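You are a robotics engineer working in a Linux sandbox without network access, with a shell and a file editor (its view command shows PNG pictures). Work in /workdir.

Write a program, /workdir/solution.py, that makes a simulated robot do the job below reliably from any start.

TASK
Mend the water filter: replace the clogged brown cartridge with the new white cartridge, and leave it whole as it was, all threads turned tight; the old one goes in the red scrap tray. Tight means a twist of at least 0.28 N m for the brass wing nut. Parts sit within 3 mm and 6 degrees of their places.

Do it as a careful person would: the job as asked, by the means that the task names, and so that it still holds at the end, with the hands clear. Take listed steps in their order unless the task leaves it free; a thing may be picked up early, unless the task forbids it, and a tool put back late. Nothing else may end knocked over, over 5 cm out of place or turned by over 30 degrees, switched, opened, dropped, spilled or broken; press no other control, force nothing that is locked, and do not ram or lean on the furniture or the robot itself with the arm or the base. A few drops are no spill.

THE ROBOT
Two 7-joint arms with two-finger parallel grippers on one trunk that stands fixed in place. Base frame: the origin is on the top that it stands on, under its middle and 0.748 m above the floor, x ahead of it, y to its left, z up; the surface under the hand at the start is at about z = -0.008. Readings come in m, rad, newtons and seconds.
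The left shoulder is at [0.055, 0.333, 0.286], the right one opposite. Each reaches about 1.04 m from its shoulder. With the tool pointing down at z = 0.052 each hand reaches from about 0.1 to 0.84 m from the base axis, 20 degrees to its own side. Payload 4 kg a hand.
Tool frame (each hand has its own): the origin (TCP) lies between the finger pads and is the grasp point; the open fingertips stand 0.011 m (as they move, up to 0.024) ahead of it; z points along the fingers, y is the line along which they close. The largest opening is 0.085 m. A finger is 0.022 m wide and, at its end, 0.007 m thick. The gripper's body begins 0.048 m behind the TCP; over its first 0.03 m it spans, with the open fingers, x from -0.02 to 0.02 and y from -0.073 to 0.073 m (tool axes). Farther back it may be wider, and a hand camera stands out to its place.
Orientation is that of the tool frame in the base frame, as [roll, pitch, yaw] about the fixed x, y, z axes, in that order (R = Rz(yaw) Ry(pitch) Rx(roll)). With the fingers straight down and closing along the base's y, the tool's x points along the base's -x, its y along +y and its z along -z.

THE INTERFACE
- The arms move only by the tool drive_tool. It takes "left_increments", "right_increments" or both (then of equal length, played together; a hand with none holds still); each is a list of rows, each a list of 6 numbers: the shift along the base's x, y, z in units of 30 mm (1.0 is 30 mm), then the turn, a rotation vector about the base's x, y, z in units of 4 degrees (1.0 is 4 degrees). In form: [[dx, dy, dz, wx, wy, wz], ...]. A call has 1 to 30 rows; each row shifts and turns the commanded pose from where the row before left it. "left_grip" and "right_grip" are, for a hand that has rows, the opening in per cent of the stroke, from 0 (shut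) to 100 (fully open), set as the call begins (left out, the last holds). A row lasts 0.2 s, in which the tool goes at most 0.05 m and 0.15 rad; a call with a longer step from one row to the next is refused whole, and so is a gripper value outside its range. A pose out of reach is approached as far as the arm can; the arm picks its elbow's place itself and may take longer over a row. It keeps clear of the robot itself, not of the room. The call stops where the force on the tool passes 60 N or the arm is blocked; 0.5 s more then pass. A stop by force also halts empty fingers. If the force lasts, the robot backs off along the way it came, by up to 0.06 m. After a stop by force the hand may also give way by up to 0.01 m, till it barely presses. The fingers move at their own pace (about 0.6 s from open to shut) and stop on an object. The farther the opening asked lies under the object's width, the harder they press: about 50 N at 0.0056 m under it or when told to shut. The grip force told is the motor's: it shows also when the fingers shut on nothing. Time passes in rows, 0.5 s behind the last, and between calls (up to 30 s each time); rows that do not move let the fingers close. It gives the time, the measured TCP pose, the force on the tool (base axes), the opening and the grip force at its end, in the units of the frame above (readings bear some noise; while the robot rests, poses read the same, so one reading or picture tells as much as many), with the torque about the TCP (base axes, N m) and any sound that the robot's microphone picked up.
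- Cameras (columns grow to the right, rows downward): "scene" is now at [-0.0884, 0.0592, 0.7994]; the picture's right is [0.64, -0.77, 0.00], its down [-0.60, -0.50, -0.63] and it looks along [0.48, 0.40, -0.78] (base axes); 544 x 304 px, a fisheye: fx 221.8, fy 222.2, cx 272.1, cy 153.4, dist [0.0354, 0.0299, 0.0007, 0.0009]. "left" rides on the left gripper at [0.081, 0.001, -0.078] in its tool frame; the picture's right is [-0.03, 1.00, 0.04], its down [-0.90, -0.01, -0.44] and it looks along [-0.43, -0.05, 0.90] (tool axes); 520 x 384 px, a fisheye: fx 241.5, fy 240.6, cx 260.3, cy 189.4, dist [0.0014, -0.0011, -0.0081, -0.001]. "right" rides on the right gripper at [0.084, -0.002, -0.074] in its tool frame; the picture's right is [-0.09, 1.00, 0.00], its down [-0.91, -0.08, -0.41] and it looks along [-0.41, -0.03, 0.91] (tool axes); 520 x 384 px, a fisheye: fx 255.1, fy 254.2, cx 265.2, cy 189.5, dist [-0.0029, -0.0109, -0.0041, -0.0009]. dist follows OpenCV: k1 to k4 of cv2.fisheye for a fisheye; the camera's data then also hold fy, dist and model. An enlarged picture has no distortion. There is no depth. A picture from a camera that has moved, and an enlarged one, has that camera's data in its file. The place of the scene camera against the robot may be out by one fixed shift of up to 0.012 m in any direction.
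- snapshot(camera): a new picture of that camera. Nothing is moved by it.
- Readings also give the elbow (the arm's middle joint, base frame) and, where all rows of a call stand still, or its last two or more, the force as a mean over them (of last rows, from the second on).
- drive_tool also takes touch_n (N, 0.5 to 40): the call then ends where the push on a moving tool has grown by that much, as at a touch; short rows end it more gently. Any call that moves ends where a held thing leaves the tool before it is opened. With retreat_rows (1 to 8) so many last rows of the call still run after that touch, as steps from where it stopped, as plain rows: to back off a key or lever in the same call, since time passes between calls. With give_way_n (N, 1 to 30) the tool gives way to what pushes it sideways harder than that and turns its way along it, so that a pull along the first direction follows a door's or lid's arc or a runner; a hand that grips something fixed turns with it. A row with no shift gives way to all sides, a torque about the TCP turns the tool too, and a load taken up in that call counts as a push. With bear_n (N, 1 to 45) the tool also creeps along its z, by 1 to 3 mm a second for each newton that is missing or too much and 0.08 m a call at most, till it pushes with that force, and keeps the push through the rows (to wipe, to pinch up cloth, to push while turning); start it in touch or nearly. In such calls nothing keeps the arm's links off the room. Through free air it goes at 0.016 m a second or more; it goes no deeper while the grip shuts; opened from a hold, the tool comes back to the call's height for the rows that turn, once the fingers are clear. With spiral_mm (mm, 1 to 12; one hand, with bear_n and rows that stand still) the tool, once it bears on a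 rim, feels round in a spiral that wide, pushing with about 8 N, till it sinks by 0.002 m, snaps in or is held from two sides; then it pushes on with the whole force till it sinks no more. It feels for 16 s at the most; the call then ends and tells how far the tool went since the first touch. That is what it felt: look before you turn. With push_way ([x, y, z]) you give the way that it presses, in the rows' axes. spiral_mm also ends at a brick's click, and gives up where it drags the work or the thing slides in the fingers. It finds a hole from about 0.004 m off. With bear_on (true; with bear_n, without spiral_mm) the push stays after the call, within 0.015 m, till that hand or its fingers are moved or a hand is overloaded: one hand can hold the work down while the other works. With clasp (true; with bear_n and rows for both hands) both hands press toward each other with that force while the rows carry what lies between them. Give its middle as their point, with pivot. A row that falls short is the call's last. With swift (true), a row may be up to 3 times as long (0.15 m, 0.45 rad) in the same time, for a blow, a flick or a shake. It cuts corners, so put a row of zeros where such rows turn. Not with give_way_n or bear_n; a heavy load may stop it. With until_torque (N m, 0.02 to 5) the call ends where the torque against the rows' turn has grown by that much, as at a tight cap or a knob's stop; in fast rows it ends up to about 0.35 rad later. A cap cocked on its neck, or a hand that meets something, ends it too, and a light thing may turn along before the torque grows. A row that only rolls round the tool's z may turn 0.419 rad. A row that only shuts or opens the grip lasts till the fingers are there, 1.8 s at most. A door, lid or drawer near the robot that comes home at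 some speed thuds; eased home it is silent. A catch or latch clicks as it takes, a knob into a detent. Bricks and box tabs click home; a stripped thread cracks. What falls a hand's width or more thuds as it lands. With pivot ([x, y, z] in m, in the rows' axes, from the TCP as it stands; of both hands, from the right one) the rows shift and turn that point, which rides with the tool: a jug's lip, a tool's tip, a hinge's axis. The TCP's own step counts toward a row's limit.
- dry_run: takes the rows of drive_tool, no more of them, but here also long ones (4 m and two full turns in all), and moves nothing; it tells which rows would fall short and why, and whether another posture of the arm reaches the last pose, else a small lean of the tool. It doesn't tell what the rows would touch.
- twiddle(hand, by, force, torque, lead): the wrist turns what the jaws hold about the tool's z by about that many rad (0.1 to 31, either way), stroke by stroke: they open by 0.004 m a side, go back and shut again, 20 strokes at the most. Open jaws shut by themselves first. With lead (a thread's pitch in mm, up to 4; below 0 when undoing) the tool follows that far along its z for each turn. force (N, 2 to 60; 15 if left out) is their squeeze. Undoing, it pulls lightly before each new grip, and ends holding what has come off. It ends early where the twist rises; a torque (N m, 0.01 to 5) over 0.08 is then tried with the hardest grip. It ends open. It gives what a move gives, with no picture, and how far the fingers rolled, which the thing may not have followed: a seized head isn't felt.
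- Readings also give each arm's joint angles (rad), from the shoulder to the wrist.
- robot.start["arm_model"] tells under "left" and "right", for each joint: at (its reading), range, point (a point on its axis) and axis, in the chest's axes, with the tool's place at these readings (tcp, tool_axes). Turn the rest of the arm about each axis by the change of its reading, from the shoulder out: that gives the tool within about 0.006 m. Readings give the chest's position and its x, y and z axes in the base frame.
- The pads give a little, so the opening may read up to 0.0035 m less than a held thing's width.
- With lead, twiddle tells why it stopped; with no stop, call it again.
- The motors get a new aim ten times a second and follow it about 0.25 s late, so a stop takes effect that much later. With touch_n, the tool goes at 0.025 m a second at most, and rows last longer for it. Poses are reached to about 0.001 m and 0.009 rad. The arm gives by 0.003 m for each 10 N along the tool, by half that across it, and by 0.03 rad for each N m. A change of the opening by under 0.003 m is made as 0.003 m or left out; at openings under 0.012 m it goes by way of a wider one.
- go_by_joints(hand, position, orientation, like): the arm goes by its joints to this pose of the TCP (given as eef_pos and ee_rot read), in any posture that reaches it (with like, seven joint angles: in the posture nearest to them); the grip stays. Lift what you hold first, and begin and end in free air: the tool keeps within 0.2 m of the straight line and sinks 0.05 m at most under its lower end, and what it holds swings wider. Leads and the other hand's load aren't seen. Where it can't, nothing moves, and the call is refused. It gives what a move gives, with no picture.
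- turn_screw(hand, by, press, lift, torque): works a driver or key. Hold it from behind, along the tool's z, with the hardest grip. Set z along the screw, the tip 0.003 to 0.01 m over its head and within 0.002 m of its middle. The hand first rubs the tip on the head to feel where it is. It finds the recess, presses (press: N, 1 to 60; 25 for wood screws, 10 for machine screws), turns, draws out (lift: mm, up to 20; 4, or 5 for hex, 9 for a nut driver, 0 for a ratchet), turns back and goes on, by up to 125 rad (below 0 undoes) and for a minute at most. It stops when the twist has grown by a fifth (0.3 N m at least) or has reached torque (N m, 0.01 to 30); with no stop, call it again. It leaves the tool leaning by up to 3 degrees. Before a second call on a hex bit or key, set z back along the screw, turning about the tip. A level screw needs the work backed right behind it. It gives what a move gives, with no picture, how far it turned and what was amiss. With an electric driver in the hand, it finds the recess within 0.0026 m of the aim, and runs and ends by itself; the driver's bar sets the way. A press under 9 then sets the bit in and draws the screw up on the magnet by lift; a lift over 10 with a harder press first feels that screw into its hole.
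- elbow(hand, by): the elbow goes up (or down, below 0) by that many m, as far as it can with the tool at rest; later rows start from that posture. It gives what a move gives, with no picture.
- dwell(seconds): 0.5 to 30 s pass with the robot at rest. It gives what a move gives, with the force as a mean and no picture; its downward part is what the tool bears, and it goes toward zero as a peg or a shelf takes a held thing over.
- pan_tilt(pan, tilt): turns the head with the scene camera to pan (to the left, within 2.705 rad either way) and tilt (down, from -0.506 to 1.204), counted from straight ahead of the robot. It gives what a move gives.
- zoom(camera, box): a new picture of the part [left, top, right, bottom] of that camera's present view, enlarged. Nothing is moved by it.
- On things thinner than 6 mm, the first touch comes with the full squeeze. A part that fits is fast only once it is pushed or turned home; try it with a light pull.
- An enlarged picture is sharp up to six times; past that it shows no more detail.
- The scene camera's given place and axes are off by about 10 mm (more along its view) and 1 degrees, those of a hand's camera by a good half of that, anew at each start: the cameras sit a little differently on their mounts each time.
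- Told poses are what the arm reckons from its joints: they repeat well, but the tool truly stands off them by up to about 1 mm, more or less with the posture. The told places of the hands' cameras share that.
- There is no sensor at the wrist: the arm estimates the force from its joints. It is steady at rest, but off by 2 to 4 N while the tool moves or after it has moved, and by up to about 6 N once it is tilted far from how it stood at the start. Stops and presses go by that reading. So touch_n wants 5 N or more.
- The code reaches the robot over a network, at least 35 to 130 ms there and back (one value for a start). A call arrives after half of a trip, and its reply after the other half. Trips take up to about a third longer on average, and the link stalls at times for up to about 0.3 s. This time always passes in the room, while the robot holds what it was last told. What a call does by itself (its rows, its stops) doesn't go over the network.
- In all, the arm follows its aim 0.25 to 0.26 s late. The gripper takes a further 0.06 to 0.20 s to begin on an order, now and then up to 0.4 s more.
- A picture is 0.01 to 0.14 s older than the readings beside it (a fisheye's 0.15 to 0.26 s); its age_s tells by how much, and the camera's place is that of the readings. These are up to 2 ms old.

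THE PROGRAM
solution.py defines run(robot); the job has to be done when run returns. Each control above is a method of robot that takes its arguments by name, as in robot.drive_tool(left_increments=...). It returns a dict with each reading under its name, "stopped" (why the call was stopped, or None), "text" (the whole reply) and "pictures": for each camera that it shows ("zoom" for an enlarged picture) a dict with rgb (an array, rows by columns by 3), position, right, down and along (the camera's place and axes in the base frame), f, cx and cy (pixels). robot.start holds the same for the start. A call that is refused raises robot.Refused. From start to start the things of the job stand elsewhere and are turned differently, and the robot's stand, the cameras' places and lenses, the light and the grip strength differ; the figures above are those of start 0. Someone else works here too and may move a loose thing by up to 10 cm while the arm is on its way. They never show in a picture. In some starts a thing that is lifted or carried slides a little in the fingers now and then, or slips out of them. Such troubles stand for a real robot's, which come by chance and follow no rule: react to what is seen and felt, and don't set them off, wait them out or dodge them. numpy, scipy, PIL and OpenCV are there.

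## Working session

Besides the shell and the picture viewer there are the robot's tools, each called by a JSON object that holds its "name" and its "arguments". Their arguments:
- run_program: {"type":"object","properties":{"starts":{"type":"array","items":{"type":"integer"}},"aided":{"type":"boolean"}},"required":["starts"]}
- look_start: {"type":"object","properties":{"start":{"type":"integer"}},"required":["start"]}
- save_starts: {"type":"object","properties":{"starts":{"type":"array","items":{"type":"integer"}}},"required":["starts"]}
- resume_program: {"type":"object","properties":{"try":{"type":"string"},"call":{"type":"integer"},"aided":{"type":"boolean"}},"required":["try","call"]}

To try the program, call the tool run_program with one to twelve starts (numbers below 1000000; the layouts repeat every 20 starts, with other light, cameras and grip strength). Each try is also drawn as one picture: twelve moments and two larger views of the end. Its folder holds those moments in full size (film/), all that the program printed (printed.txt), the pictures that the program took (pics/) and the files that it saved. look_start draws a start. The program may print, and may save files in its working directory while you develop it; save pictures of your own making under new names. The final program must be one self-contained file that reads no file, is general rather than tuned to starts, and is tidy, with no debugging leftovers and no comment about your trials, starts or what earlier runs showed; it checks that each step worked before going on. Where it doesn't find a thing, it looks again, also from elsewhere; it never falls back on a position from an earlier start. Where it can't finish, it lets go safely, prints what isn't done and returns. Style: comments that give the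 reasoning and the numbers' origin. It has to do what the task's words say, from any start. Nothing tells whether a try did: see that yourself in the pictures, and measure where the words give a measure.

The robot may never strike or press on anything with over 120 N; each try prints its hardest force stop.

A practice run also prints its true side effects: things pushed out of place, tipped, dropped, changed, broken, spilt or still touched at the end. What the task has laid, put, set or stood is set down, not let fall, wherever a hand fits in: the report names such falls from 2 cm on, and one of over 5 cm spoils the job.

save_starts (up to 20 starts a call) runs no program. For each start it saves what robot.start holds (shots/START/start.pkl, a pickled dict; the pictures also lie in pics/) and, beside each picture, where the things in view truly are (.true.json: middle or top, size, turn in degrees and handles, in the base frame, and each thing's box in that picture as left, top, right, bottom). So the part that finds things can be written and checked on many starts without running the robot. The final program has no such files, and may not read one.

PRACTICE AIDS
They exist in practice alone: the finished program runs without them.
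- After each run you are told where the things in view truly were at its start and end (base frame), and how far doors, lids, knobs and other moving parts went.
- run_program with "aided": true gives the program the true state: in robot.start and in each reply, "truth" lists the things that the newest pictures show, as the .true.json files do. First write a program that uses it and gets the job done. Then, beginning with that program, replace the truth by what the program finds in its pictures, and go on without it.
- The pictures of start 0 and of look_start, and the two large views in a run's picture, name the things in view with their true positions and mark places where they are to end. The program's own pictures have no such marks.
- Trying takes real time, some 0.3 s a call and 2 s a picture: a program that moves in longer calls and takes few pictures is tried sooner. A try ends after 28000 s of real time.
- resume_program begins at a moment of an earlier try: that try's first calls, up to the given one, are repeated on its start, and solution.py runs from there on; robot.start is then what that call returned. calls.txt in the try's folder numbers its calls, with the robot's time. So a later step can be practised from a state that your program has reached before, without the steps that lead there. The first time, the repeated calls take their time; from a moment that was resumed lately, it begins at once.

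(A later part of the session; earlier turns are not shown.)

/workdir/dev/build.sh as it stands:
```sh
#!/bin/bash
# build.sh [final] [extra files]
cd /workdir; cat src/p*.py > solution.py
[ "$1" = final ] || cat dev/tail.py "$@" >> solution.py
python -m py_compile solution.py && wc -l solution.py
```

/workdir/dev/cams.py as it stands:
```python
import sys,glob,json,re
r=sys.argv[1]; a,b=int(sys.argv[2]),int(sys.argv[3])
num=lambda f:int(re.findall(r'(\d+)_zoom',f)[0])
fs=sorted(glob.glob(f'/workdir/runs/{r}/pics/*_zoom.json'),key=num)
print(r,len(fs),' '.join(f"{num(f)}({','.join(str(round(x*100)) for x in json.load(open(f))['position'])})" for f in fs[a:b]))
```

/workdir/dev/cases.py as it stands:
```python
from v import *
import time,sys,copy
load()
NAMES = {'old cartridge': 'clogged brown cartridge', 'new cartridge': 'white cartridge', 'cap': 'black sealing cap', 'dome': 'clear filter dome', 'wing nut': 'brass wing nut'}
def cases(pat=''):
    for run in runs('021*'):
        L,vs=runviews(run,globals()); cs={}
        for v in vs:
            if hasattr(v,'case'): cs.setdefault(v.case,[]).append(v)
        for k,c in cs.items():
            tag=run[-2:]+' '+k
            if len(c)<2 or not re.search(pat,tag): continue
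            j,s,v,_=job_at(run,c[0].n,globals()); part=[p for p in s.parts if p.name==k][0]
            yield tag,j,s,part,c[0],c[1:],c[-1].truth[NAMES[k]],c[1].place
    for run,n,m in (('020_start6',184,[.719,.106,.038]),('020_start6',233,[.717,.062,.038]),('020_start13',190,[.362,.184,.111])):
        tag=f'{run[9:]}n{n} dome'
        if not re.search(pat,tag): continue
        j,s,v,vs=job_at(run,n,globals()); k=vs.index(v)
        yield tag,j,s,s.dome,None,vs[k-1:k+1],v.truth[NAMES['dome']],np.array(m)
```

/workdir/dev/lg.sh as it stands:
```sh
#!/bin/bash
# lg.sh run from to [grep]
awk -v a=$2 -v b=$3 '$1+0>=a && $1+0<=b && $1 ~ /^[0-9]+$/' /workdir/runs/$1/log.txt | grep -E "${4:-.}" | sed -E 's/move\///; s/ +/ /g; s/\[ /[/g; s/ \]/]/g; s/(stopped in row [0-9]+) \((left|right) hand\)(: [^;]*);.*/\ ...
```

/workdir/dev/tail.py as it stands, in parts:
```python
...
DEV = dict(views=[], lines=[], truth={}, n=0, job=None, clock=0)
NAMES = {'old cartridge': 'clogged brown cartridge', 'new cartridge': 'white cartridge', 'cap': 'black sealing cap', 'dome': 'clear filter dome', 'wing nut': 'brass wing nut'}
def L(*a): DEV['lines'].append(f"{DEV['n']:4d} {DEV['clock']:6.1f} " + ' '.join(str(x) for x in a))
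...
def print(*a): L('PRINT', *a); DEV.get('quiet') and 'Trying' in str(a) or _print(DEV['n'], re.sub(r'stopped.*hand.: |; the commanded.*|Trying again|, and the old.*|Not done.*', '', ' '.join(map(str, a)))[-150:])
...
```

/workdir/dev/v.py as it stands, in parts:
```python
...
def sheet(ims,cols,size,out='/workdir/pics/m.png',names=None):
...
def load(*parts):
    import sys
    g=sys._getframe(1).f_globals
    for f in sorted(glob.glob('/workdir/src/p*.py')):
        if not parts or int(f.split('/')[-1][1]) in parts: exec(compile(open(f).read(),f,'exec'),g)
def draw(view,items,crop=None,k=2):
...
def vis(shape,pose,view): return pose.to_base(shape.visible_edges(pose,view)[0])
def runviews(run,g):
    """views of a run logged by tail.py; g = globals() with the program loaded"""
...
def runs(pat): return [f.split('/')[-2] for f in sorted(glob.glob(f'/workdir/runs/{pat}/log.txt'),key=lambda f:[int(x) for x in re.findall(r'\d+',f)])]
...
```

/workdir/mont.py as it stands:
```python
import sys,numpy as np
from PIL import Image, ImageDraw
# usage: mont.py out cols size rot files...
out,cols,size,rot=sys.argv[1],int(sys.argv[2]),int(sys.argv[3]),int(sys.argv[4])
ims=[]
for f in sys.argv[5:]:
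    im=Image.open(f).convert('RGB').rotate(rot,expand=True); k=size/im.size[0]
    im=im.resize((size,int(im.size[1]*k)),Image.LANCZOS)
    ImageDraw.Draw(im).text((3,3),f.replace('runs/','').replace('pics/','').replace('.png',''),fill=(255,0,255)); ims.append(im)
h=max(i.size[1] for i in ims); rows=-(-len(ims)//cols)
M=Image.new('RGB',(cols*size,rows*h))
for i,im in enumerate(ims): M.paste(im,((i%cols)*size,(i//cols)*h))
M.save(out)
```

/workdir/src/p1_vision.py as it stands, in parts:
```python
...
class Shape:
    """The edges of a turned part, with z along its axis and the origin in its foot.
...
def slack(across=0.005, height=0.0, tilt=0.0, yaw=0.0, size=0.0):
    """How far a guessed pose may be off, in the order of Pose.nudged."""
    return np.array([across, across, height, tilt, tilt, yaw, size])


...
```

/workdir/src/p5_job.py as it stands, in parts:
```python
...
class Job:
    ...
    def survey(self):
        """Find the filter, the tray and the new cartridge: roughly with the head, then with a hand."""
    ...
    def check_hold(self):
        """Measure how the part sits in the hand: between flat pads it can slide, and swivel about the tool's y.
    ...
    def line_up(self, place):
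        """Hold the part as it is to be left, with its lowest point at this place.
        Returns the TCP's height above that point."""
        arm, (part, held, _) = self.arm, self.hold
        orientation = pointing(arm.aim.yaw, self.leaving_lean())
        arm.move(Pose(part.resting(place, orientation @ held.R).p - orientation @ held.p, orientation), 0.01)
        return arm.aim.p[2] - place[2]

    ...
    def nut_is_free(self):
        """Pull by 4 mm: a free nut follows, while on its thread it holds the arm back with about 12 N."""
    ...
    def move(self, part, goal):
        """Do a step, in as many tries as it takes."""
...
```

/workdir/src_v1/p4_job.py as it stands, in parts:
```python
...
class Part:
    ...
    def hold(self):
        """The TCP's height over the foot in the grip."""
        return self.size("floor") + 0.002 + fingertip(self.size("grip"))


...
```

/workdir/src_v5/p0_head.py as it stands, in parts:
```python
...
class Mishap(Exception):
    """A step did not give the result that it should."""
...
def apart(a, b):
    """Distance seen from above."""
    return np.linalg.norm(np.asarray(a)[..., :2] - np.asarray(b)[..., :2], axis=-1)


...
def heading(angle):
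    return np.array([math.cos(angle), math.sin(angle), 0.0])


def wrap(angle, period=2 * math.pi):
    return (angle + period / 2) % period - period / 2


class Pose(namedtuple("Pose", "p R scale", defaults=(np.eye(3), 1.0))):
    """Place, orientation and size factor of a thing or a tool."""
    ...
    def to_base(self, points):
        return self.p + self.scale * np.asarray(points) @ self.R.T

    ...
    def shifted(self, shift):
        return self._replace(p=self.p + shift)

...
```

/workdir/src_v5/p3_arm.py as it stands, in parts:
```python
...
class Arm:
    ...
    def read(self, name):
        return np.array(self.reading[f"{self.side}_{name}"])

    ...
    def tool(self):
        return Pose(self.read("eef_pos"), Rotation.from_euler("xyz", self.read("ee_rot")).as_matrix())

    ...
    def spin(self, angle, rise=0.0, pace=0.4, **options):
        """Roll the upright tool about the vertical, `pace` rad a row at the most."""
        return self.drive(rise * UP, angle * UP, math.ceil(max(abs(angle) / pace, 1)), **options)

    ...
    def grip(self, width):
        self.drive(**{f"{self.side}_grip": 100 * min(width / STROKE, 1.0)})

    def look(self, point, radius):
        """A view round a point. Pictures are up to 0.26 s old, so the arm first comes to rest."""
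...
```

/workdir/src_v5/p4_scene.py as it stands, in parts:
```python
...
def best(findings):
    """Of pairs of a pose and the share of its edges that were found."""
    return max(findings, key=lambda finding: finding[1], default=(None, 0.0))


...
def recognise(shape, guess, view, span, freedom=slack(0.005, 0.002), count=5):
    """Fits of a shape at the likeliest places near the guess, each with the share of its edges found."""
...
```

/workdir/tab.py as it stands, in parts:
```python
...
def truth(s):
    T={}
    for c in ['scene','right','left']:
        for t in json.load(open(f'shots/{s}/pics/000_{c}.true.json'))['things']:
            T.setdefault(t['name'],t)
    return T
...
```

```bash
cd /workdir && grep -E '^ *28[01] ' runs/031_start211/log.txt | cut -c1-60; sed -n 278,290p runs/031_start211/calls.txt; cat > dev/probe_nut.py <<'EOF'
import numpy as np, math
def run(robot):
    def go(tag, dz=0., w=0., n=1, **k):
        r = robot.drive_tool(left_increments=[[0, 0, dz / n / .03, 0, 0, math.degrees(w) / n / 4]] * n, **k)
        t = [t for t in r.get('truth', []) if 'nut' in t['name']]
        print(tag, np.round(np.array(r['left_eef_pos']) * 1000, 1), 'yaw', round(math.degrees(r['left_ee_rot'][2])), 'F', np.round(r['left_ft_force']), 'T', r['left_torque'][2], 'w', round(r['left_gripper_width'] * 1000, 1), t and (t[0]['centre'], t[0]['yaw']), (r['stopped'] or '')[-60:])
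    go('rest')
    for i in range(6): go('ccw', w=.1)
    go('back', w=-.6, n=4)
    go('pull', dz=.004, n=2)
    go('pull', dz=.004, n=2)
EOF
cp dev/probe_nut.py solution.py
```

```text
 280  523.1 work_x/move/grasp/close_on/grip l [573.    0.3 2
 281  525.8 work_x/move/grasp/unscrew/spin l [586.1  14.3 21
 281  525.8 PRINT Trying again: stopped in row 5 (left hand)
278 520.2 s drive_tool
279 522.1 s drive_tool
280 523.1 s drive_tool
281 525.8 s drive_tool
282 526.6 s drive_tool
283 527.8 s drive_tool
284 529.0 s drive_tool
285 533.0 s go_by_joints
286 534.5 s go_by_joints
287 536.7 s go_by_joints
288 537.5 s drive_tool
289 537.6 s zoom
290 542.6 s go_by_joints
```

{"name": "resume_program", "arguments": {"try": "031_start211", "call": 280, "aided": true}}

```text
start 211: the program ran to its end; ended at 534 s after 10 calls; force stops 0; side effects: none; picture: runs/032_start211/film.png
truly, at the start (base frame, m): white cartridge middle [0.426, -0.011, 0.043], turned -75.0 degrees; black sealing cap middle [0.573, 0.0, 0.14], turned -179.0 degrees; clear filter dome middle [0.573, 0.0, 0.111], turned -179.0 degrees; brass wing nut middle [0.573, 0.0, 0.191], turned -17.0 degrees; clogged brown cartridge middle [0.573, 0.0, 0.089], turned -179.0 degrees; bore scrap top [0.844, 0.028, 0.0], turned 172.0 degrees; leaflet middle [0.534, -0.294, 0.138], turned -180.0 degrees
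truly, at the end (base frame, m): white cartridge middle [0.426, -0.011, 0.043], turned -75.0 degrees; black sealing cap middle [0.573, 0.0, 0.14], turned -179.0 degrees; clear filter dome middle [0.573, 0.0, 0.111], turned -179.0 degrees; brass wing nut middle [0.571, -0.179, 0.005], turned -172.0 degrees; clogged brown cartridge middle [0.573, 0.0, 0.089], turned -179.0 degrees; bore scrap top [0.844, 0.028, 0.0], turned 172.0 degrees; leaflet middle [0.534, -0.294, 0.138], turned -180.0 degrees; red scrap tray middle [0.844, 0.028, 0.01], turned 172.0 degrees
rest [5.730e+02 1.000e-01 2.146e+02] yaw -55 F [1. 1. 1.] T 0.0 w 7.3 ([0.571, -0.179, 0.005], -172.0) 
ccw [5.730e+02 4.000e-01 2.161e+02] yaw -49 F [ 1. -0.  5.] T -0.02 w 4.9 ([0.571, -0.179, 0.005], -172.0) 
ccw [5.733e+02 1.000e-01 2.165e+02] yaw -43 F [-0.  1. -1.] T 0.03 w 0.0 ([0.571, -0.179, 0.005], -172.0) ng left the tool; the commanded pose is now the measured one
ccw [5.734e+02 3.000e-01 2.165e+02] yaw -38 F [-0.  1. -1.] T -0.09 w 0.0 ([0.571, -0.179, 0.005], -172.0) 
ccw [573.2  -0.  216.6] yaw -32 F [-1.  1. -1.] T 0.01 w 0.0 ([0.571, -0.179, 0.005], -172.0) 
ccw [573.5  -0.7 217. ] yaw -26 F [-1.  1. -1.] T -0.05 w 0.0 ([0.571, -0.179, 0.005], -172.0) 
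ccw [5.735e+02 3.000e-01 2.166e+02] yaw -20 F [-1. -2. -2.] T 0.02 w 0.0 ([0.571, -0.179, 0.005], -172.0) 
back [ 5.733e+02 -1.000e-01  2.166e+02] yaw -55 F [-1.  1. -1.] T -0.16 w 0.0 ([0.571, -0.179, 0.005], -172.0) 
pull [573.   -0.  220.4] yaw -55 F [-1.  0. -1.] T -0.06 w 0.0 ([0.571, -0.179, 0.005], -172.0) 
pull [ 5.728e+02 -1.000e-01  2.243e+02] yaw -55 F [-2. -1. -1.] T -0.21 w 0.0 ([0.571, -0.179, 0.005], -172.0)
```

```bash
cd /workdir && cat > dev/nutdrop2.py <<'EOF'
# fault injection (dev only): let the nut fall straight back on the rod, then probe it
DEV['quiet'] = True
_bring, _unscrew = Job.bring, Job.unscrew
def bring_x(j, place, spots):
    if DEV.get('drop', 0) > 0:
        DEV['drop'] -= 1; g = DEV['rng']; arm = j.arm; part = j.hold.part; s = j.scene
        h = g.uniform(.002, .03); j.check_hold(); j.line_up(at(s.base.p + .0007 * heading(g.uniform(0, 6.3)), s.rod_top + h))
        p = arm.aim.p; w = arm.width
        arm.grip(w + .02); arm.move(arm.aim.shifted(.03 * UP)); arm.grip(0); arm.look(at(p, s.rod_top), .03)
        t = DEV['truth'][NAMES[part.name]]; L('DROP h', round(h * 1000), 'to', t['centre'], 'tilt', t.get('tilt'), 'yaw', t['yaw'])
        DEV['probe'] = True
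        raise Mishap('injected')
    return _bring(j, place, spots)
def unscrew_x(j):
    if DEV.get('probe'):
        arm = j.arm; out = []; p0 = arm.tool.p; y0 = DEV['truth']['brass wing nut']['yaw']; done = 0
        for _ in range(8):
            arm.spin(.15); done += .15
            out.append((round(float(arm.read('torque')[2]), 1), round(wrap(DEV['truth']['brass wing nut']['yaw'] - y0, 180))))
            if abs(out[-1][0]) > .7: break
        if abs(out[-1][0]) > .7: arm.spin(-.3)
        free = j.nut_is_free(); L('PROBE', out, 'free', free)
        if free: return
    _unscrew(j)
def work_x(j):
    j.survey(); DEV['rng'] = np.random.default_rng(int(abs(j.arms[0].mount.p[0]) * 1e7)); DEV['drop'] = 7
    j.move(*j.steps[0])
Job.bring, Job.work, Job.unscrew = bring_x, work_x, unscrew_x
EOF
dev/build.sh dev/nutdrop2.py
```

```text
1820 solution.py
```

{"name": "run_program", "arguments": {"starts": [211,14], "aided": true}}

```text
start 211: the program ran to its end; ended at 563 s after 291 calls; force stops 0; side effects: none; picture: runs/033_start211/film.png
truly, at the start (base frame, m): white cartridge middle [0.426, -0.011, 0.043], turned -75.0 degrees; black sealing cap middle [0.573, 0.0, 0.14], turned -179.0 degrees; clear filter dome middle [0.573, 0.0, 0.111], turned -179.0 degrees; brass wing nut middle [0.573, 0.0, 0.191], turned -17.0 degrees; clogged brown cartridge middle [0.573, 0.0, 0.089], turned -179.0 degrees; bore scrap top [0.844, 0.028, 0.0], turned 172.0 degrees; leaflet middle [0.534, -0.294, 0.138], turned -180.0 degrees
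truly, at the end (base frame, m): white cartridge middle [0.426, -0.011, 0.043], turned -75.0 degrees; black sealing cap middle [0.573, 0.0, 0.14], turned -179.0 degrees; clear filter dome middle [0.573, 0.0, 0.111], turned -179.0 degrees; brass wing nut middle [0.327, 0.309, 0.008], turned 132.0 degrees; clogged brown cartridge middle [0.573, 0.0, 0.089], turned -179.0 degrees; bore scrap top [0.844, 0.028, 0.0], turned 172.0 degrees
289 The filter is mended
end 290 562.8

start 14: the program ran to its end; ended at 260 s after 162 calls; force stops 0; side effects: bore nut was dropped, not set down; picture: runs/033_start14/film.png
truly, at the start (base frame, m): white cartridge middle [0.137, -0.234, 0.043], turned -63.0 degrees; black sealing cap middle [0.319, -0.022, 0.144], turned -85.0 degrees; clear filter dome middle [0.319, -0.022, 0.114], turned -85.0 degrees; brass wing nut middle [0.319, -0.022, 0.198], turned -85.0 degrees; clogged brown cartridge middle [0.319, -0.022, 0.091], turned -85.0 degrees; bore scrap top [0.319, 0.252, -0.002], turned -91.0 degrees; leaflet middle [0.671, -0.049, 0.117], turned -100.0 degrees; red scrap tray middle [0.319, 0.252, 0.009], turned -91.0 degrees
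truly, at the end (base frame, m): white cartridge middle [0.137, -0.234, 0.043], turned -63.0 degrees; black sealing cap middle [0.319, -0.022, 0.144], turned -85.0 degrees; clear filter dome middle [0.319, -0.022, 0.114], turned -85.0 degrees; brass wing nut middle [0.225, -0.112, 0.005], turned 140.0 degrees; clogged brown cartridge middle [0.319, -0.022, 0.091], turned -85.0 degrees; bore scrap top [0.319, 0.252, -0.002], turned -91.0 degrees
161 The filter is mended
end 162 259.6
```

```bash
cd /workdir && for r in 211 14; do grep -E 'PROBE|DROP' runs/033_start$r/log.txt | sed -E 's/ +/ /g' | cut -c1-170; done; python dev/cams.py 031_start211 262 300 | head -12
```

```text
 120 196.8 DROP h 8 to [0.573, 0.0, 0.199] tilt 0 yaw 33.0
 145 238.2 PROBE [(-0.6, 2), (-2.0, 2)] free False
 156 248.8 DROP h 9 to [0.573, 0.0, 0.199] tilt 0 yaw 50.0
 178 281.9 PROBE [(-1.0, 0)] free False
 189 295.4 DROP h 8 to [0.573, 0.0, 0.199] tilt 0 yaw -143.0
 214 333.1 PROBE [(-0.7, 2), (-2.0, 3)] free False
 113 170.8 DROP h 10 to [0.319, -0.022, 0.205] tilt 0 yaw -167.0
 138 207.8 PROBE [(-0.7, 3), (-2.2, 3)] free False
031_start211 68 
```

```bash
cd /workdir && dev/lg.sh 033_start211 139 152 'spin|free|close' | sed 's/work_x\/grasp\///' | cut -c1-150; echo; dev/lg.sh 033_start211 173 185 'spin|free|close' | sed 's/work_x\/grasp\///'| cut -c1-150; echo; dev/lg.sh 033_start211 208 245 'spin|free|close|PRINT' | sed 's/work_x\/grasp\///'| cut -c1-150; echo; dev/lg.sh 033_start14 132 150 'spin|free|close|PRINT' | sed 's/work_x\/grasp\///'| cut -c1-150
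```

```text
140 close_on/grip l [572.8 1.2 213.7] F [0 2 1] T -0.12 w 15.9 
141 unscrew_x/spin l [572.9 1.2 213.7] F [-1 3 -1] T -0.64 w 16.5 held[-1 1 15] tilt0 yaw-28 
142 unscrew_x/spin l [573.1 1.2 213.7] F [0 3 0] T -1.97 w 18.9 held[-1 0 15] tilt0 yaw-34 
143 unscrew_x/spin l [572.6 0.8 213.8] F [-3 1 1] T -0.01 w 16.5 held[0 1 15] tilt0 yaw-26 
144 unscrew_x/nut_is_free l [572.7 0.8 213.8] F [-4 0 -6] T -0.07 w 16.5 held[0 1 15] tilt0 yaw-26 
145 unscrew_x/nut_is_free l [572.7 0.8 213.8] F [-5 1 1] T -0.07 w 16.5 held[0 1 15] tilt0 yaw-26 
145 PROBE [(-0.6, 2), (-2.0, 2)] free False
146 unscrew_x/unscrew/spin l [572.6 0.9 213.8] F [-5 4 -2] T -1.06 w 16.7 held[-1 1 15] tilt0 yaw-30 
147 unscrew_x/unscrew/nut_is_free l [573.9 0.6 218.] F [-1 0 0] T -0.07 w 16.5 held[0 0 15] tilt0 yaw-26 

174 close_on/grip l [572.7 0.8 214.3] F [0 1 2] T 0.01 w 15.9 
175 unscrew_x/spin l [572.7 0.8 214.3] F [1 2 2] T -1.03 w 16.7 held[1 0 15] tilt0 yaw-30 
176 unscrew_x/spin l [572.6 0.7 214.3] F [0 0 0] T 0.02 w 16.5 held[1 -1 15] tilt0 yaw-26 
177 unscrew_x/nut_is_free l [572.6 0.7 214.3] F [2 -1 -9] T 0.01 w 16.5 held[1 -1 15] tilt0 yaw-26 
178 unscrew_x/nut_is_free l [572.6 0.7 214.3] F [0 0 -1] T 0.01 w 16.5 held[1 -1 15] tilt0 yaw-26 
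178 PROBE [(-1.0, 0)] free False
179 unscrew_x/unscrew/spin l [572.5 0.4 215.7] F [0 0 2] T -0.06 w 16.5 held[-1 0 16] tilt0 yaw-25 
180 unscrew_x/unscrew/nut_is_free l [572.3 0.3 219.3] F [-1 -1 -2] T -0.06 w 16.5 held[0 0 15] tilt0 yaw-25 

209 close_on/grip l [572.6 0.5 214.6] F [-1 2 1] T 0.03 w 15.9 
210 unscrew_x/spin l [572.7 0.7 214.6] F [0 1 0] T -0.74 w 16.5 held[1 -1 16] tilt0 yaw-29 
211 unscrew_x/spin l [572.2 0.3 214.5] F [0 4 1] T -1.96 w 19.2 held[0 -1 16] tilt0 yaw-34 
212 unscrew_x/spin l [572.4 0.4 214.6] F [-1 2 0] T -0.06 w 16.5 held[0 -1 16] tilt0 yaw-25 
213 unscrew_x/nut_is_free l [572.4 0.4 214.6] F [0 1 -7] T -0.02 w 16.5 held[0 -1 16] tilt0 yaw-25 
214 unscrew_x/nut_is_free l [572.4 0.4 214.6] F [-2 3 0] T -0.03 w 16.5 held[0 -1 16] tilt0 yaw-25 
214 PROBE [(-0.7, 2), (-2.0, 3)] free False
215 unscrew_x/unscrew/spin l [572.9 0.2 216.5] F [0 2 0] T -0.03 w 0.0 held[-333 -214 207] tilt0 yaw-29 heard: thud stopped in row 5: the held thing l
215 PRINT Trying again: stopped in row 5: the held thing left the tool

133 close_on/grip l [320. -21.2 219.3] F [2 0 0] T -0.14 w 16.8 
134 unscrew_x/spin l [319.6 -21.6 219.5] F [1 -2 0] T -0.66 w 17.2 held[1 0 15] tilt0 yaw-26 
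135 unscrew_x/spin l [319.5 -21.6 219.5] F [4 -3 0] T -2.16 w 18.5 held[1 0 15] tilt0 yaw-33 
136 unscrew_x/spin l [319.6 -21.5 219.5] F [1 -2 0] T -0.04 w 17.5 held[1 0 15] tilt0 yaw-30 
137 unscrew_x/nut_is_free l [319.6 -21.5 219.5] F [3 -6 -9] T -0.08 w 17.5 held[1 0 15] tilt0 yaw-30 
138 unscrew_x/nut_is_free l [319.6 -21.5 219.5] F [2 -3 0] T -0.07 w 17.5 held[1 0 15] tilt0 yaw-30 
138 PROBE [(-0.7, 3), (-2.2, 3)] free False
139 unscrew_x/unscrew/spin l [332.9 -9.3 223.2] F [22 21 4] T -0.16 w 0.0 held[-20 2 16] tilt3 yaw-67 
140 unscrew_x/unscrew/nut_is_free l [332.7 -9.7 224.3] F [23 20 -3] T -0.03 w 0.0 held[-20 2 16] tilt5 yaw-66 
141 PRINT Trying again: stopped in row 3: the held thing left the tool
```

```bash
cd /workdir && dev/lg.sh 031_start3 825 1240 'FIT.*CAP|INSPECT.*cap|PRINT' | cut -c1-140 | head -40; dev/lg.sh 031_start3 540 1240 'close_on' | grep -E 'w 2[0-9]\.' | cut -c1-110; ls dev; sed -n 1,40p dev/replay.py 2>/dev/null
```

```text
839 FIT inspect/locate CAP [210.4 311.2 -5.4] tilt 0.0 s 1.017 share 0.65
839 INSPECT True cap on the table guess [211. 311. 7.] err [-1. 0. 1.] tilt 0 true [0.211, 0.311, 0.006] 180
915 FIT grasp/sight CAP [210.6 311.4 -1.9] tilt 0.0 s 1.017 share 0.59
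924 FIT holds_well/check_hold CAP [-1.4 -0. 44.6] tilt 179.9 s 1.017 share 0.54
929 FIT fit_on/check_hold CAP [-1.3 0. 44.5] tilt 179.8 s 1.017 share 0.5
929 FIT fit_on/check_hold CAP [-1.3 0.2 44.5] tilt 179.6 s 1.017 share 0.5
934 FIT let_go/sight CAP [322.5 -111.3 118.6] tilt 0.0 s 1.017 share 0.46
934 PRINT Trying again: the cap is not where it should be
943 FIT inspect/locate CAP [322.3 -113. 125.3] tilt 0.0 s 1.017 share 0.64
943 INSPECT True cap on the filter guess [322. -113. 138.] err [0. 0. 3.] tilt 0 true [0.322, -0.113, 0.134] 180
948 FIT grasp/sight CAP [322.3 -113.1 125.8] tilt 0.0 s 1.017 share 0.53
957 FIT holds_well/check_hold CAP [-2. -0. 45.5] tilt 179.8 s 1.017 share 0.63
962 FIT fit_on/check_hold CAP [-2.3 0. 48.1] tilt 172.6 s 1.017 share 0.62
968 FIT let_go/sight CAP [320.6 -114.4 117.2] tilt 0.0 s 1.017 share 0.52
968 PRINT Trying again: the cap is not on its seat
977 FIT inspect/locate CAP [322.3 -113.1 125.2] tilt 0.0 s 1.017 share 0.65
977 INSPECT True cap on the filter guess [322. -113. 138.] err [0. 1. 3.] tilt 0 true [0.322, -0.114, 0.134] 180
982 FIT grasp/sight CAP [322.3 -113.1 126.1] tilt 0.0 s 1.017 share 0.49
982 PRINT Trying again: the cap is not where it should be
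991 FIT inspect/locate CAP [322.1 -113. 125.2] tilt 0.0 s 1.017 share 0.6
991 INSPECT True cap on the filter guess [322. -113. 138.] err [0. 1. 3.] tilt 0 true [0.322, -0.114, 0.134] 180
998 FIT grasp/sight CAP [322.4 -113.5 125.7] tilt 0.0 s 1.017 share 0.55
1007 FIT holds_well/check_hold CAP [-3.4 0.3 48.2] tilt 173.3 s 1.017 share 0.53
1012 FIT fit_on/check_hold CAP [-3.6 0.3 48.2] tilt 173.7 s 1.017 share 0.56
1017 FIT fit_on/check_hold CAP [-3.7 0.3 48.3] tilt 173.8 s 1.017 share 0.53
1022 FIT let_go/sight CAP [321.6 -112. 117.8] tilt 0.0 s 1.017 share 0.53
1022 PRINT Trying again: the cap is not on its seat
1031 FIT inspect/locate CAP [322.7 -113.5 124.6] tilt 0.0 s 1.017 share 0.59
1031 INSPECT True cap on the filter guess [322. -113. 138.] err [-0. 0. 2.] tilt 0 true [0.323, -0.114, 0.135] 179
1036 FIT grasp/sight CAP [322.7 -113.5 125.7] tilt 0.0 s 1.017 share 0.56
1045 FIT holds_well/check_hold CAP [-1.5 0.1 41.] tilt 178.5 s 1.017 share 0.54
1050 FIT fit_on/check_hold CAP [-1.7 0.1 46.5] tilt 179.8 s 1.017 share 0.53
1057 FIT let_go/sight CAP [321.4 -111.4 117.8] tilt 0.0 s 1.017 share 0.48
1057 PRINT Trying again: the cap is not where it should be
1066 FIT inspect/locate CAP [322.4 -112.5 124.1] tilt 0.0 s 1.017 share 0.6
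1066 INSPECT True cap on the filter guess [322. -113. 138.] err [0. 0. 2.] tilt 0 true [0.322, -0.113, 0.134] 180
1071 FIT grasp/sight CAP [322.2 -112.7 125.9] tilt 0.0 s 1.017 share 0.56
1080 FIT holds_well/check_hold CAP [-2.5 0.3 47.9] tilt 173.6 s 1.017 share 0.55
1085 FIT fit_on/check_hold CAP [-2.7 0.2 48.] tilt 173.8 s 1.017 share 0.55
1090 FIT fit_on/check_hold CAP [-2.8 0.3 48.] tilt 174.3 s 1.017 share 0.54
566 work_x/grasp/close_on/grip r [322.3 -112.8 165.] F [0 0 1] T 0.13 w 23.7 stops so far: 1, the hardest at 6
658 work_x/grasp/close_on/grip r [410.3 -254.2 33.5] F [-2 0 1] T 0.04 w 24.3 stops so far: 1, the hardest at 
793 work_x/grasp/close_on/grip l [509.3 225.2 33.2] F [1 -2 1] T 0.09 w 22.7 stops so far: 1, the hardest at 6
819 work_x/grasp/close_on/grip l [323. -113.7 165.4] F [2 -1 0] T 0.14 w 23.0 stops so far: 1, the hardest at 
919 work_x/grasp/close_on/grip r [210.4 311.7 34.7] F [1 0 1] T 0.04 w 24.0 stops so far: 1, the hardest at 60
952 work_x/grasp/close_on/grip r [322.4 -113. 163.8] F [1 0 1] T 0.18 w 24.0 stops so far: 1, the hardest at 6
1002 work_x/grasp/close_on/grip l [322.3 -113.6 163.2] F [1 0 0] T -0.07 w 23.7 stops so far: 1, the hardest a
1040 work_x/grasp/close_on/grip l [322.9 -113.6 164.6] F [1 -1 0] T 0.06 w 23.7 stops so far: 1, the hardest a
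1075 work_x/grasp/close_on/grip l [322.1 -112.5 163.2] F [1 -2 1] T 0.12 w 23.7 stops so far: 1, the hardest a
1113 work_x/grasp/close_on/grip l [322.9 -113.8 164.7] F [1 -1 1] T 0.05 w 23.0 stops so far: 1, the hardest a
build.sh
cal.pkl
cal.py
cal2.pkl
cal2.py
cal3.py
cams.py
cases.py
col.py
col2.py
dome1.py
drop.py
e.py
e10.py
e2.py
e3.py
e4.py
e5.py
e6.py
e7.py
e8.py
e9.py
ed.py
final_v4.py
final_v5.py
fits.py
gather.py
geo.py
geo2.py
hold1.py
lay.py
lay2.py
lg.sh
lib.py
loc.py
maps.py
margins.py
mf.py
miss.py
model1.py
nutdrop.py
nutdrop2.py
probe_nut.py
shares.py
slips.py
spins.py
sq.sh
t.py
tail.py
tumble.py
v.py
```

```bash
cd /workdir && cat dev/lib.py; cat dev/loc.py | head -40; python - <<'EOF'
import pickle,glob
D=pickle.load(open('/workdir/runs/031_start3/log.pkl','rb'))
pics=sorted(glob.glob('/workdir/runs/031_start3/pics/*_zoom.png'),key=lambda f:int(f.split('/')[-1].split('_')[0]))
print(len(pics),len(D['views']))
for v,p in zip(D['views'],pics):
    if v['n'] in (815,915,934,924,839) or 812<=v['n']<=816: print(v['n'],v['where'][-30:],p[-14:])
EOF
```

```text
import numpy as np, pickle, math, time
from scipy.spatial.transform import Rotation as Rot
from PIL import Image
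np.set_printoptions(precision=4,suppress=True,linewidth=200)
def proj(p,P):
    d=np.asarray(P,float)-p['position']
    x,y,z=d@p['right'],d@p['down'],d@p['along']
    if p.get('model')=='fisheye':
        r=np.hypot(x,y); th=np.arctan2(r,z); k=p['dist']
        td=th*(1+k[0]*th**2+k[1]*th**4+k[2]*th**6+k[3]*th**8)
        return np.array([p['cx']+p['f']*td*x/r,p['cy']+p['fy']*td*y/r])
    return np.array([p['cx']+p['f']*x/z,p['cy']+p.get('fy',p['f'])*y/z])
def down(psi,tilt=0): return Rot.from_euler('z',psi)*Rot.from_euler('x',np.pi)*Rot.from_euler('y',tilt)
class A:
    def __init__(s,robot,h):
        s.r=robot; s.last=robot.start; s.h=h; s.p,s.R=s.pose(); s.log=[]
        pic=robot.start['pictures'].get(h) or robot.snapshot(camera=h)['pictures'][h]
        s.pic=pic; s.cp=s.R.inv().apply(pic['position']-s.p); s.cR=s.R.inv().apply([pic[k] for k in('right','down','along')])
    def pose(s): return np.array(s.last[s.h+'_eef_pos']),Rot.from_euler('xyz',s.last[s.h+'_ee_rot'])
    def sync(s): s.p,s.R=s.pose()
    def rows(s,d,w,n,grip=None,still=0,**kw):
        d=np.array(d,float); w=np.array(w,float)
        rows=[[float(v) for v in list(d/n/0.03)+list(np.degrees(w)/n/4)]]*n+[[0]*6]*still
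        if grip is not None: kw[s.h+'_grip']=grip/0.085*100
        while rows:
            s.last=s.r.drive_tool(**{s.h+'_increments':rows[:30]},**kw); rows=rows[30:]
            if s.last['stopped']: break
        s.p=s.p+d; s.R=Rot.from_rotvec(w)*s.R
        return s.last
    def move(s,p,R=None,v=0.04,**kw):
        R=s.R if R is None else R
        d=np.array(p)-s.p; w=(R*s.R.inv()).as_rotvec()
        return s.rows(d,w,max(1,math.ceil(max(np.linalg.norm(d)/v,np.linalg.norm(w)/0.13))),**kw)
    def spin(s,a,dz=0,step=0.14,**kw):
        return s.rows([0,0,dz],[0,0,a],max(1,math.ceil(abs(a)/step)),**kw)
    def grip(s,w): return s.rows([0,0,0],[0,0,0],1,grip=w)
    def show(s,tag,names=()):
        r=s.last; h=s.h; p,R=s.pose()
        extra=[l.replace("the commanded pose now lies on the row's line, as far along as the tool got",'').replace('the force on the tool changed by as much as was asked','TOUCH') for l in r['text'].split('\n') if not l.startswith(('left_','right_','chest','head','clock','left joints','right joints'))]
        print(f"{tag} t={r['clock']} p={p} dp={np.round((p-s.p)*1000,1)} dR={np.round((R*s.R.inv()).as_rotvec(),3)} F={r[h+'_ft_force']} T={r[h+'_torque']} w={r[h+'_gripper_width']} g={r[h+'_gripper_force']} q7={r[h+'_joint angles'][6]} {extra or ''}")
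        for t in r.get('truth',[]):
            if any(n in t['name'] for n in names): print('      ',t['name'],t.get('centre'),t['yaw'],t.get('tilt'),t.get('foot_top_z'))
    def zoom(s,P,half,name=None):
        p,R=s.pose(); pic=dict(s.pic); pic['position']=p+R.apply(s.cp)
        pic['right'],pic['down'],pic['along']=R.apply(s.cR)
        u,v=proj(pic,P); u=np.clip(u,half,520-half); v=np.clip(v,half,384-half)
        z=s.r.zoom(camera=s.h,box=[int(u-half),int(v-half),int(u+half),int(v+half)]); s.keys=list(z); s.last={**s.last,**z}
        s.log.append((name,s.last))
        if name: Image.fromarray(s.last['pictures']['zoom']['rgb']).save(name+'.png')
    def snap(s,name=None):
        z=s.r.snapshot(camera=s.h); s.keys=list(z); s.last={**s.last,**z}; s.log.append((name,s.last))
        if name: Image.fromarray(s.last['pictures'][s.h]['rgb']).save(name+'.png')
from scipy.optimize import least_squares
class Kin:
    def __init__(s,start,h):
        m=start['arm_model'][h]; s.q0=np.array(m['at']); s.rng=np.array(m['range'])
        o=np.array(start['chest position']); s.pt=np.array(m['point'])+o; s.ax=np.array(m['axis']); s.ax/=np.linalg.norm(s.ax,axis=1)[:,None]
        s.tcp=np.array(m['tcp'])+o; s.R0=Rot.from_matrix(np.array(m['tool_axes']).T).as_matrix()
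    def fk(s,q):
        R=np.eye(3); t=np.zeros(3); pts=[]
        Rs=Rot.from_rotvec(s.ax*(q-s.q0)[:,None]).as_matrix()
        for i in range(7):
            pts.append(R@s.pt[i]+t); t=t+R@(s.pt[i]-Rs[i]@s.pt[i]); R=R@Rs[i]
        return R@s.tcp+t,R@s.R0,np.array(pts)
    def ik(s,p,R):
        az=np.arctan2(*(np.array(p)-s.pt[0])[1::-1])
        x=R.apply([1,0,0]); rel=(np.arctan2(x[1],x[0])-az+np.pi)%(2*np.pi)-np.pi
        sg=np.sign(s.ax[0][2])
        def full(v): return np.insert(v,2,0)
        def res(v):
            a,b,_=s.fk(full(v)); return np.r_[a-p,0.3*Rot.from_matrix(b@R.as_matrix().T).as_rotvec()]
        r=least_squares(res,[sg*az,0.5,1.5,0,1.1,sg*rel],method='lm')
        return full(r.x),np.abs(r.fun).max()
def go(b,p,R,q=None):
    if q is None: q=b.k.ik(np.array(p),R)[0]
    b.last=b.r.go_by_joints(hand=b.h,position=[float(v) for v in p],orientation=[float(v) for v in R.as_euler('xyz')],like=[float(v) for v in q])
    b.p=np.array(p,float); b.R=R
    if b.last['stopped']: b.show('go')
def goq(b,q):
    p,R,_=b.k.fk(np.array(q,float)); go(b,p,Rot.from_matrix(R),q)
def at(xy,z): return np.array([xy[0],xy[1],z])
from cases import *
_best=best
def best(f):
    f=list(f); G['f']=f; return _best(f)
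G={}; sys.modules['cases'].best=best
def guess_for(s,part,vs,v,m):
    w=[x for x in vs if x.n<v.n and 'overlook' in x.where][-1]
    S=[p for p in s.sightings(part,w,at(m,s.table),part.ways_to_rest(),.4) if apart(part.middle(p),m)<.02]
    return S[0] if S else part.resting(at(m,s.table),part.ways_to_rest()[1])
def cases22(pat):
    for run in runs('022*'):
        for l in open(f'/workdir/runs/{run}/log.txt'):
            if 'INSPECT' not in l: continue
            n=int(l.split()[0]); k=[k for k in NAMES if f' {k} ' in l][0]; tag=f'{run[-2:]}n{n} {k}'
            m=np.array([float(x) for x in re.search(r'guess \[(.*?)\]',l)[1].split()])/1000; t=eval(re.search(r'true (\[.*?\])',l)[1])
            tag+=' THERE' if apart(m,t)<.03 else ' absent'
            if not re.search(pat,tag): continue
            try: j,s,v,vs=job_at(run,n,globals())
            except IndexError: continue
            i=vs.index(v); part=[p for p in s.parts if p.name==k][0]
            views=[x for x in vs[i-1:i+1] if 'inspect' in x.where and (x is v or not x.fits)]
            if not views: continue
            yield tag,s,part,s.seat(part) if m[2]>.08 else guess_for(s,part,vs,v,m),views,v.truth[NAMES[k]]
    for tag,j,s,part,wide,views,t,m in cases(''):
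        tag='old'+tag+' THERE'
        if not re.search(pat,tag): continue
        S=[p for p in s.sightings(part,views[0],at(m,s.table),part.ways_to_rest(),.3) if apart(part.middle(p),m)<.03]
        yield tag,s,part,s.seat(part) if apart(m,s.base.p)<.04 else S[0] if S else part.resting(at(m,s.table),np.eye(3)),views,t
for tag,s,part,g,views,t in cases22(sys.argv[1]):
    p=s.locate(part,g,views); f=G['f']; q,sh=_best(f)
    print(f"{tag:30s} {len(views)} guess {f[0][1]-.05:.2f} free {_best(f[1:])[1]:.2f}", *([np.round((part.middle(q)-t['centre'])*1000).astype(int), f"{round(math.degrees(q.tilt))}/{t['tilt']}"] if 'THERE' in tag else [np.round((part.middle(q)-part.middle(g))*1000).astype(int)]*(sh>.4)),flush=True)
202 202
815 work_x/move/grasp/sight/look s/881_zoom.png
839 d/hunt/inspect/look_twice/look s/905_zoom.png
915 work_x/move/grasp/sight/look s/983_zoom.png
924 l/check_hold/look_at_hand/look s/992_zoom.png
934 /move/fit_on/let_go/sight/look /1002_zoom.png
```

```bash
cd /workdir && cat dev/cases.py | head -12; cat dev/v.py; P=runs/031_start3/pics; python mont.py /tmp/m.png 4 380 0 $P/881_zoom.png $P/983_zoom.png $P/1002_zoom.png $P/905_zoom.png
```

```text
from v import *
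import time,sys,copy
load()
NAMES = {'old cartridge': 'clogged brown cartridge', 'new cartridge': 'white cartridge', 'cap': 'black sealing cap', 'dome': 'clear filter dome', 'wing nut': 'brass wing nut'}
def cases(pat=''):
    for run in runs('021*'):
        L,vs=runviews(run,globals()); cs={}
        for v in vs:
            if hasattr(v,'case'): cs.setdefault(v.case,[]).append(v)
        for k,c in cs.items():
            tag=run[-2:]+' '+k
            if len(c)<2 or not re.search(pat,tag): continue
import pickle,glob,re,numpy as np,cv2
from PIL import Image, ImageDraw
np.set_printoptions(precision=4,suppress=True,linewidth=200)
def logs(pat):
    fs=sorted(glob.glob(f'/workdir/runs/{pat}/log.pkl'),key=lambda f:[int(x) for x in re.findall(r'\d+',f)])
    for f in fs: yield f.split('/')[-2],pickle.load(open(f,'rb'))
def sheet(ims,cols,size,out='/workdir/pics/m.png',names=None):
    o=[]
    for i,a in enumerate(ims):
        im=Image.fromarray(np.ascontiguousarray(a)).convert('RGB'); k=size/im.size[0]; im=im.resize((size,int(im.size[1]*k)),Image.LANCZOS)
        if names: ImageDraw.Draw(im).text((3,3),str(names[i]),fill=(255,0,255))
        o.append(im)
    h=max(i.size[1] for i in o); M=Image.new('RGB',(cols*size,-(-len(o)//cols)*h))
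    for i,im in enumerate(o): M.paste(im,((i%cols)*size,(i//cols)*h))
    M.save(out)
def load(*parts):
    import sys
    g=sys._getframe(1).f_globals
    for f in sorted(glob.glob('/workdir/src/p*.py')):
        if not parts or int(f.split('/')[-1][1]) in parts: exec(compile(open(f).read(),f,'exec'),g)
def draw(view,items,crop=None,k=2):
    im=cv2.resize(np.clip(view.rgb,0,255).astype(np.uint8),None,fx=k,fy=k,interpolation=cv2.INTER_CUBIC); allp=[]
    for P in items:
        uv=(view.project(P)+.5)*k-.5; allp.append(uv)
        for u in uv:
            if np.abs(u).max()<1e4: cv2.circle(im,(int(u[0]*16),int(u[1]*16)),16,(0,255,0),-1,cv2.LINE_AA,4)
    if crop and len(np.vstack(allp)):
        a=np.vstack(allp); c=(a.min(0)+a.max(0))/2; h=int(min((a.max(0)-a.min(0)).max()/2*crop+4,im.shape[0]//2)); c=np.clip(c,h,im.shape[0]-h).astype(int)
        im=im[c[1]-h:c[1]+h,c[0]-h:c[0]+h]
    return im
def vis(shape,pose,view): return pose.to_base(shape.visible_edges(pose,view)[0])
def runviews(run,g):
    """views of a run logged by tail.py; g = globals() with the program loaded"""
    L=pickle.load(open(f'/workdir/runs/{run}/log.pkl','rb')); out=[]
    class Lazy(g['View']):
        def __init__(s): pass
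        @property
        def rgb(s):
            if s._rgb is None: s._rgb=np.asarray(Image.open(s.file).convert('RGB'),np.float32)
            return s._rgb
        @rgb.setter
        def rgb(s,x): s._rgb=x
        @__import__('functools').cached_property
        def edges(s): return g['edge_directions'](s.rgb)
    for d,f in zip(L['views'],sorted(glob.glob(f'/workdir/runs/{run}/pics/*_zoom.png'),key=lambda f:int(f.split('/')[-1].split('_')[0]))):
        v=Lazy(); v.file=f; v._rgb=None; v.__dict__.update(d); v.camera=g['Pose'](*d['camera']); v.tool=d['tool'] and g['Pose'](*d['tool']); v.run=run; out.append(v)
    return L,out
def runs(pat): return [f.split('/')[-2] for f in sorted(glob.glob(f'/workdir/runs/{pat}/log.txt'),key=lambda f:[int(x) for x in re.findall(r'\d+',f)])]
def job_at(run,n,g):
    """a Job as it stood at view n of a run"""
    class R: pass
    r=R(); r.start=pickle.load(open(f'/workdir/shots/{int(run.split("start")[1])%20}/start.pkl','rb'))
    j=g['Job'](r); L,vs=runviews(run,g); s=j.scene; P=g['Pose']
    s.base=P(*L['base']); s.tray=L['tray']; s.walls=L['walls']; s.bare=L['bare']
    v=[v for v in vs if v.n==n][0]
    for p in s.parts: p.place,p.pose=v.parts[p.name][0],P(*v.parts[p.name][1])
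    return j,s,v,vs
```

View /tmp/m.png

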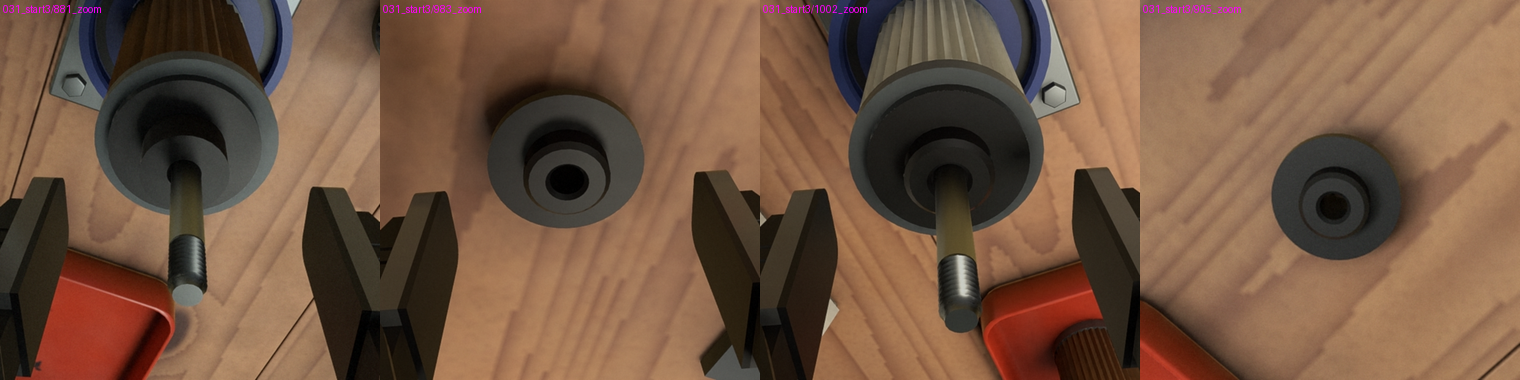

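```bash
cd /workdir/dev && cat > cap1.py <<'EOF'
from v import *
load()
def capviews(where):
    for run in runs('0[23]*'):
        try: L,vs=runviews(run,globals())
        except Exception: continue
        for i,v in enumerate(vs):
            t=v.truth.get('black sealing cap')
            if t and where in v.where and v.fits and v.fits[-1][0]=='CAP' and apart(v.fits[-1][1][0],t['centre'])<.02: yield v,t,L,vs[i-1]
def over(p): return Pose(p.to_base([0,0,.024]),p.R*[1,-1,-1],p.scale)
if __name__=='__main__':
    V=[(v,t,L) for v,t,L,_ in capviews('sight') if t['tilt']>177 and t['centre'][2]<.05]
    print(len(V),[(v.run[-8:],v.n) for v,_,_ in V])
    def shape(ro,ho,re_,ri,hi): return Shape([(re_,0,ho+.5),(ro,ho,8),(22,8,12),(12,12,24)],[(22,12),(22,8),(12,24),(4.6,24),(ro,ho),(re_,0),(ri,0)])
    P=[]
    for v,t,L in V:
        g=over(Pose(np.array(t['centre'])-.012*L['base'][2]*UP,scale=L['base'][2]))
        P.append(best(recognise(shape(12,2,10,6,0),g,v,.01,slack(.005,.003)))[0])
    def score(x): return np.mean([fit(shape(*x),p,[v],slack(.005,.003))[1] for p,(v,_,_) in zip(P,V)])
    x=[12,2,10,6,0]
    for it in range(2):
        for k in range(4):
            r=[(score(x[:k]+[x[k]+d]+x[k+1:]),x[k]+d) for d in np.arange(-.8,.81,.2)*(2 if k==1 else 1)]
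            x[k]=max(r)[1]; it and print(k,' '.join(f'{b:.1f}:{a:.2f}' for a,b in r))
    print(x)
    sheet([draw(v,[vis(shape(*x),fit(shape(*x),p,[v],slack(.005,.003))[0],v)],1.2) for p,(v,_,_) in list(zip(P,V))[:4]],4,380,'/tmp/m.png')
EOF
python cap1.py
```

```text
11 [('_start41', 560), ('_start41', 595), ('_start41', 630), ('_start41', 684), ('_start55', 475), ('_start59', 310), ('_start59', 330), ('_start59', 575), ('1_start3', 592), ('1_start3', 746), ('1_start3', 915)]
0 10.8:0.67 11.0:0.67 11.2:0.68 11.4:0.73 11.6:0.78 11.8:0.79 12.0:0.78 12.2:0.68 12.4:0.64
1 -0.0:0.65 0.4:0.67 0.8:0.75 1.2:0.78 1.6:0.79 2.0:0.76 2.4:0.71 2.8:0.69 3.2:0.69
2 9.4:0.67 9.6:0.68 9.8:0.71 10.0:0.78 10.2:0.79 10.4:0.79 10.6:0.76 10.8:0.71 11.0:0.70
3 5.0:0.72 5.2:0.73 5.4:0.75 5.6:0.79 5.8:0.79 6.0:0.78 6.2:0.74 6.4:0.71 6.6:0.70
[np.float64(11.799999999999999), np.float64(1.5999999999999992), np.float64(10.399999999999999), np.float64(5.6), 0]
```

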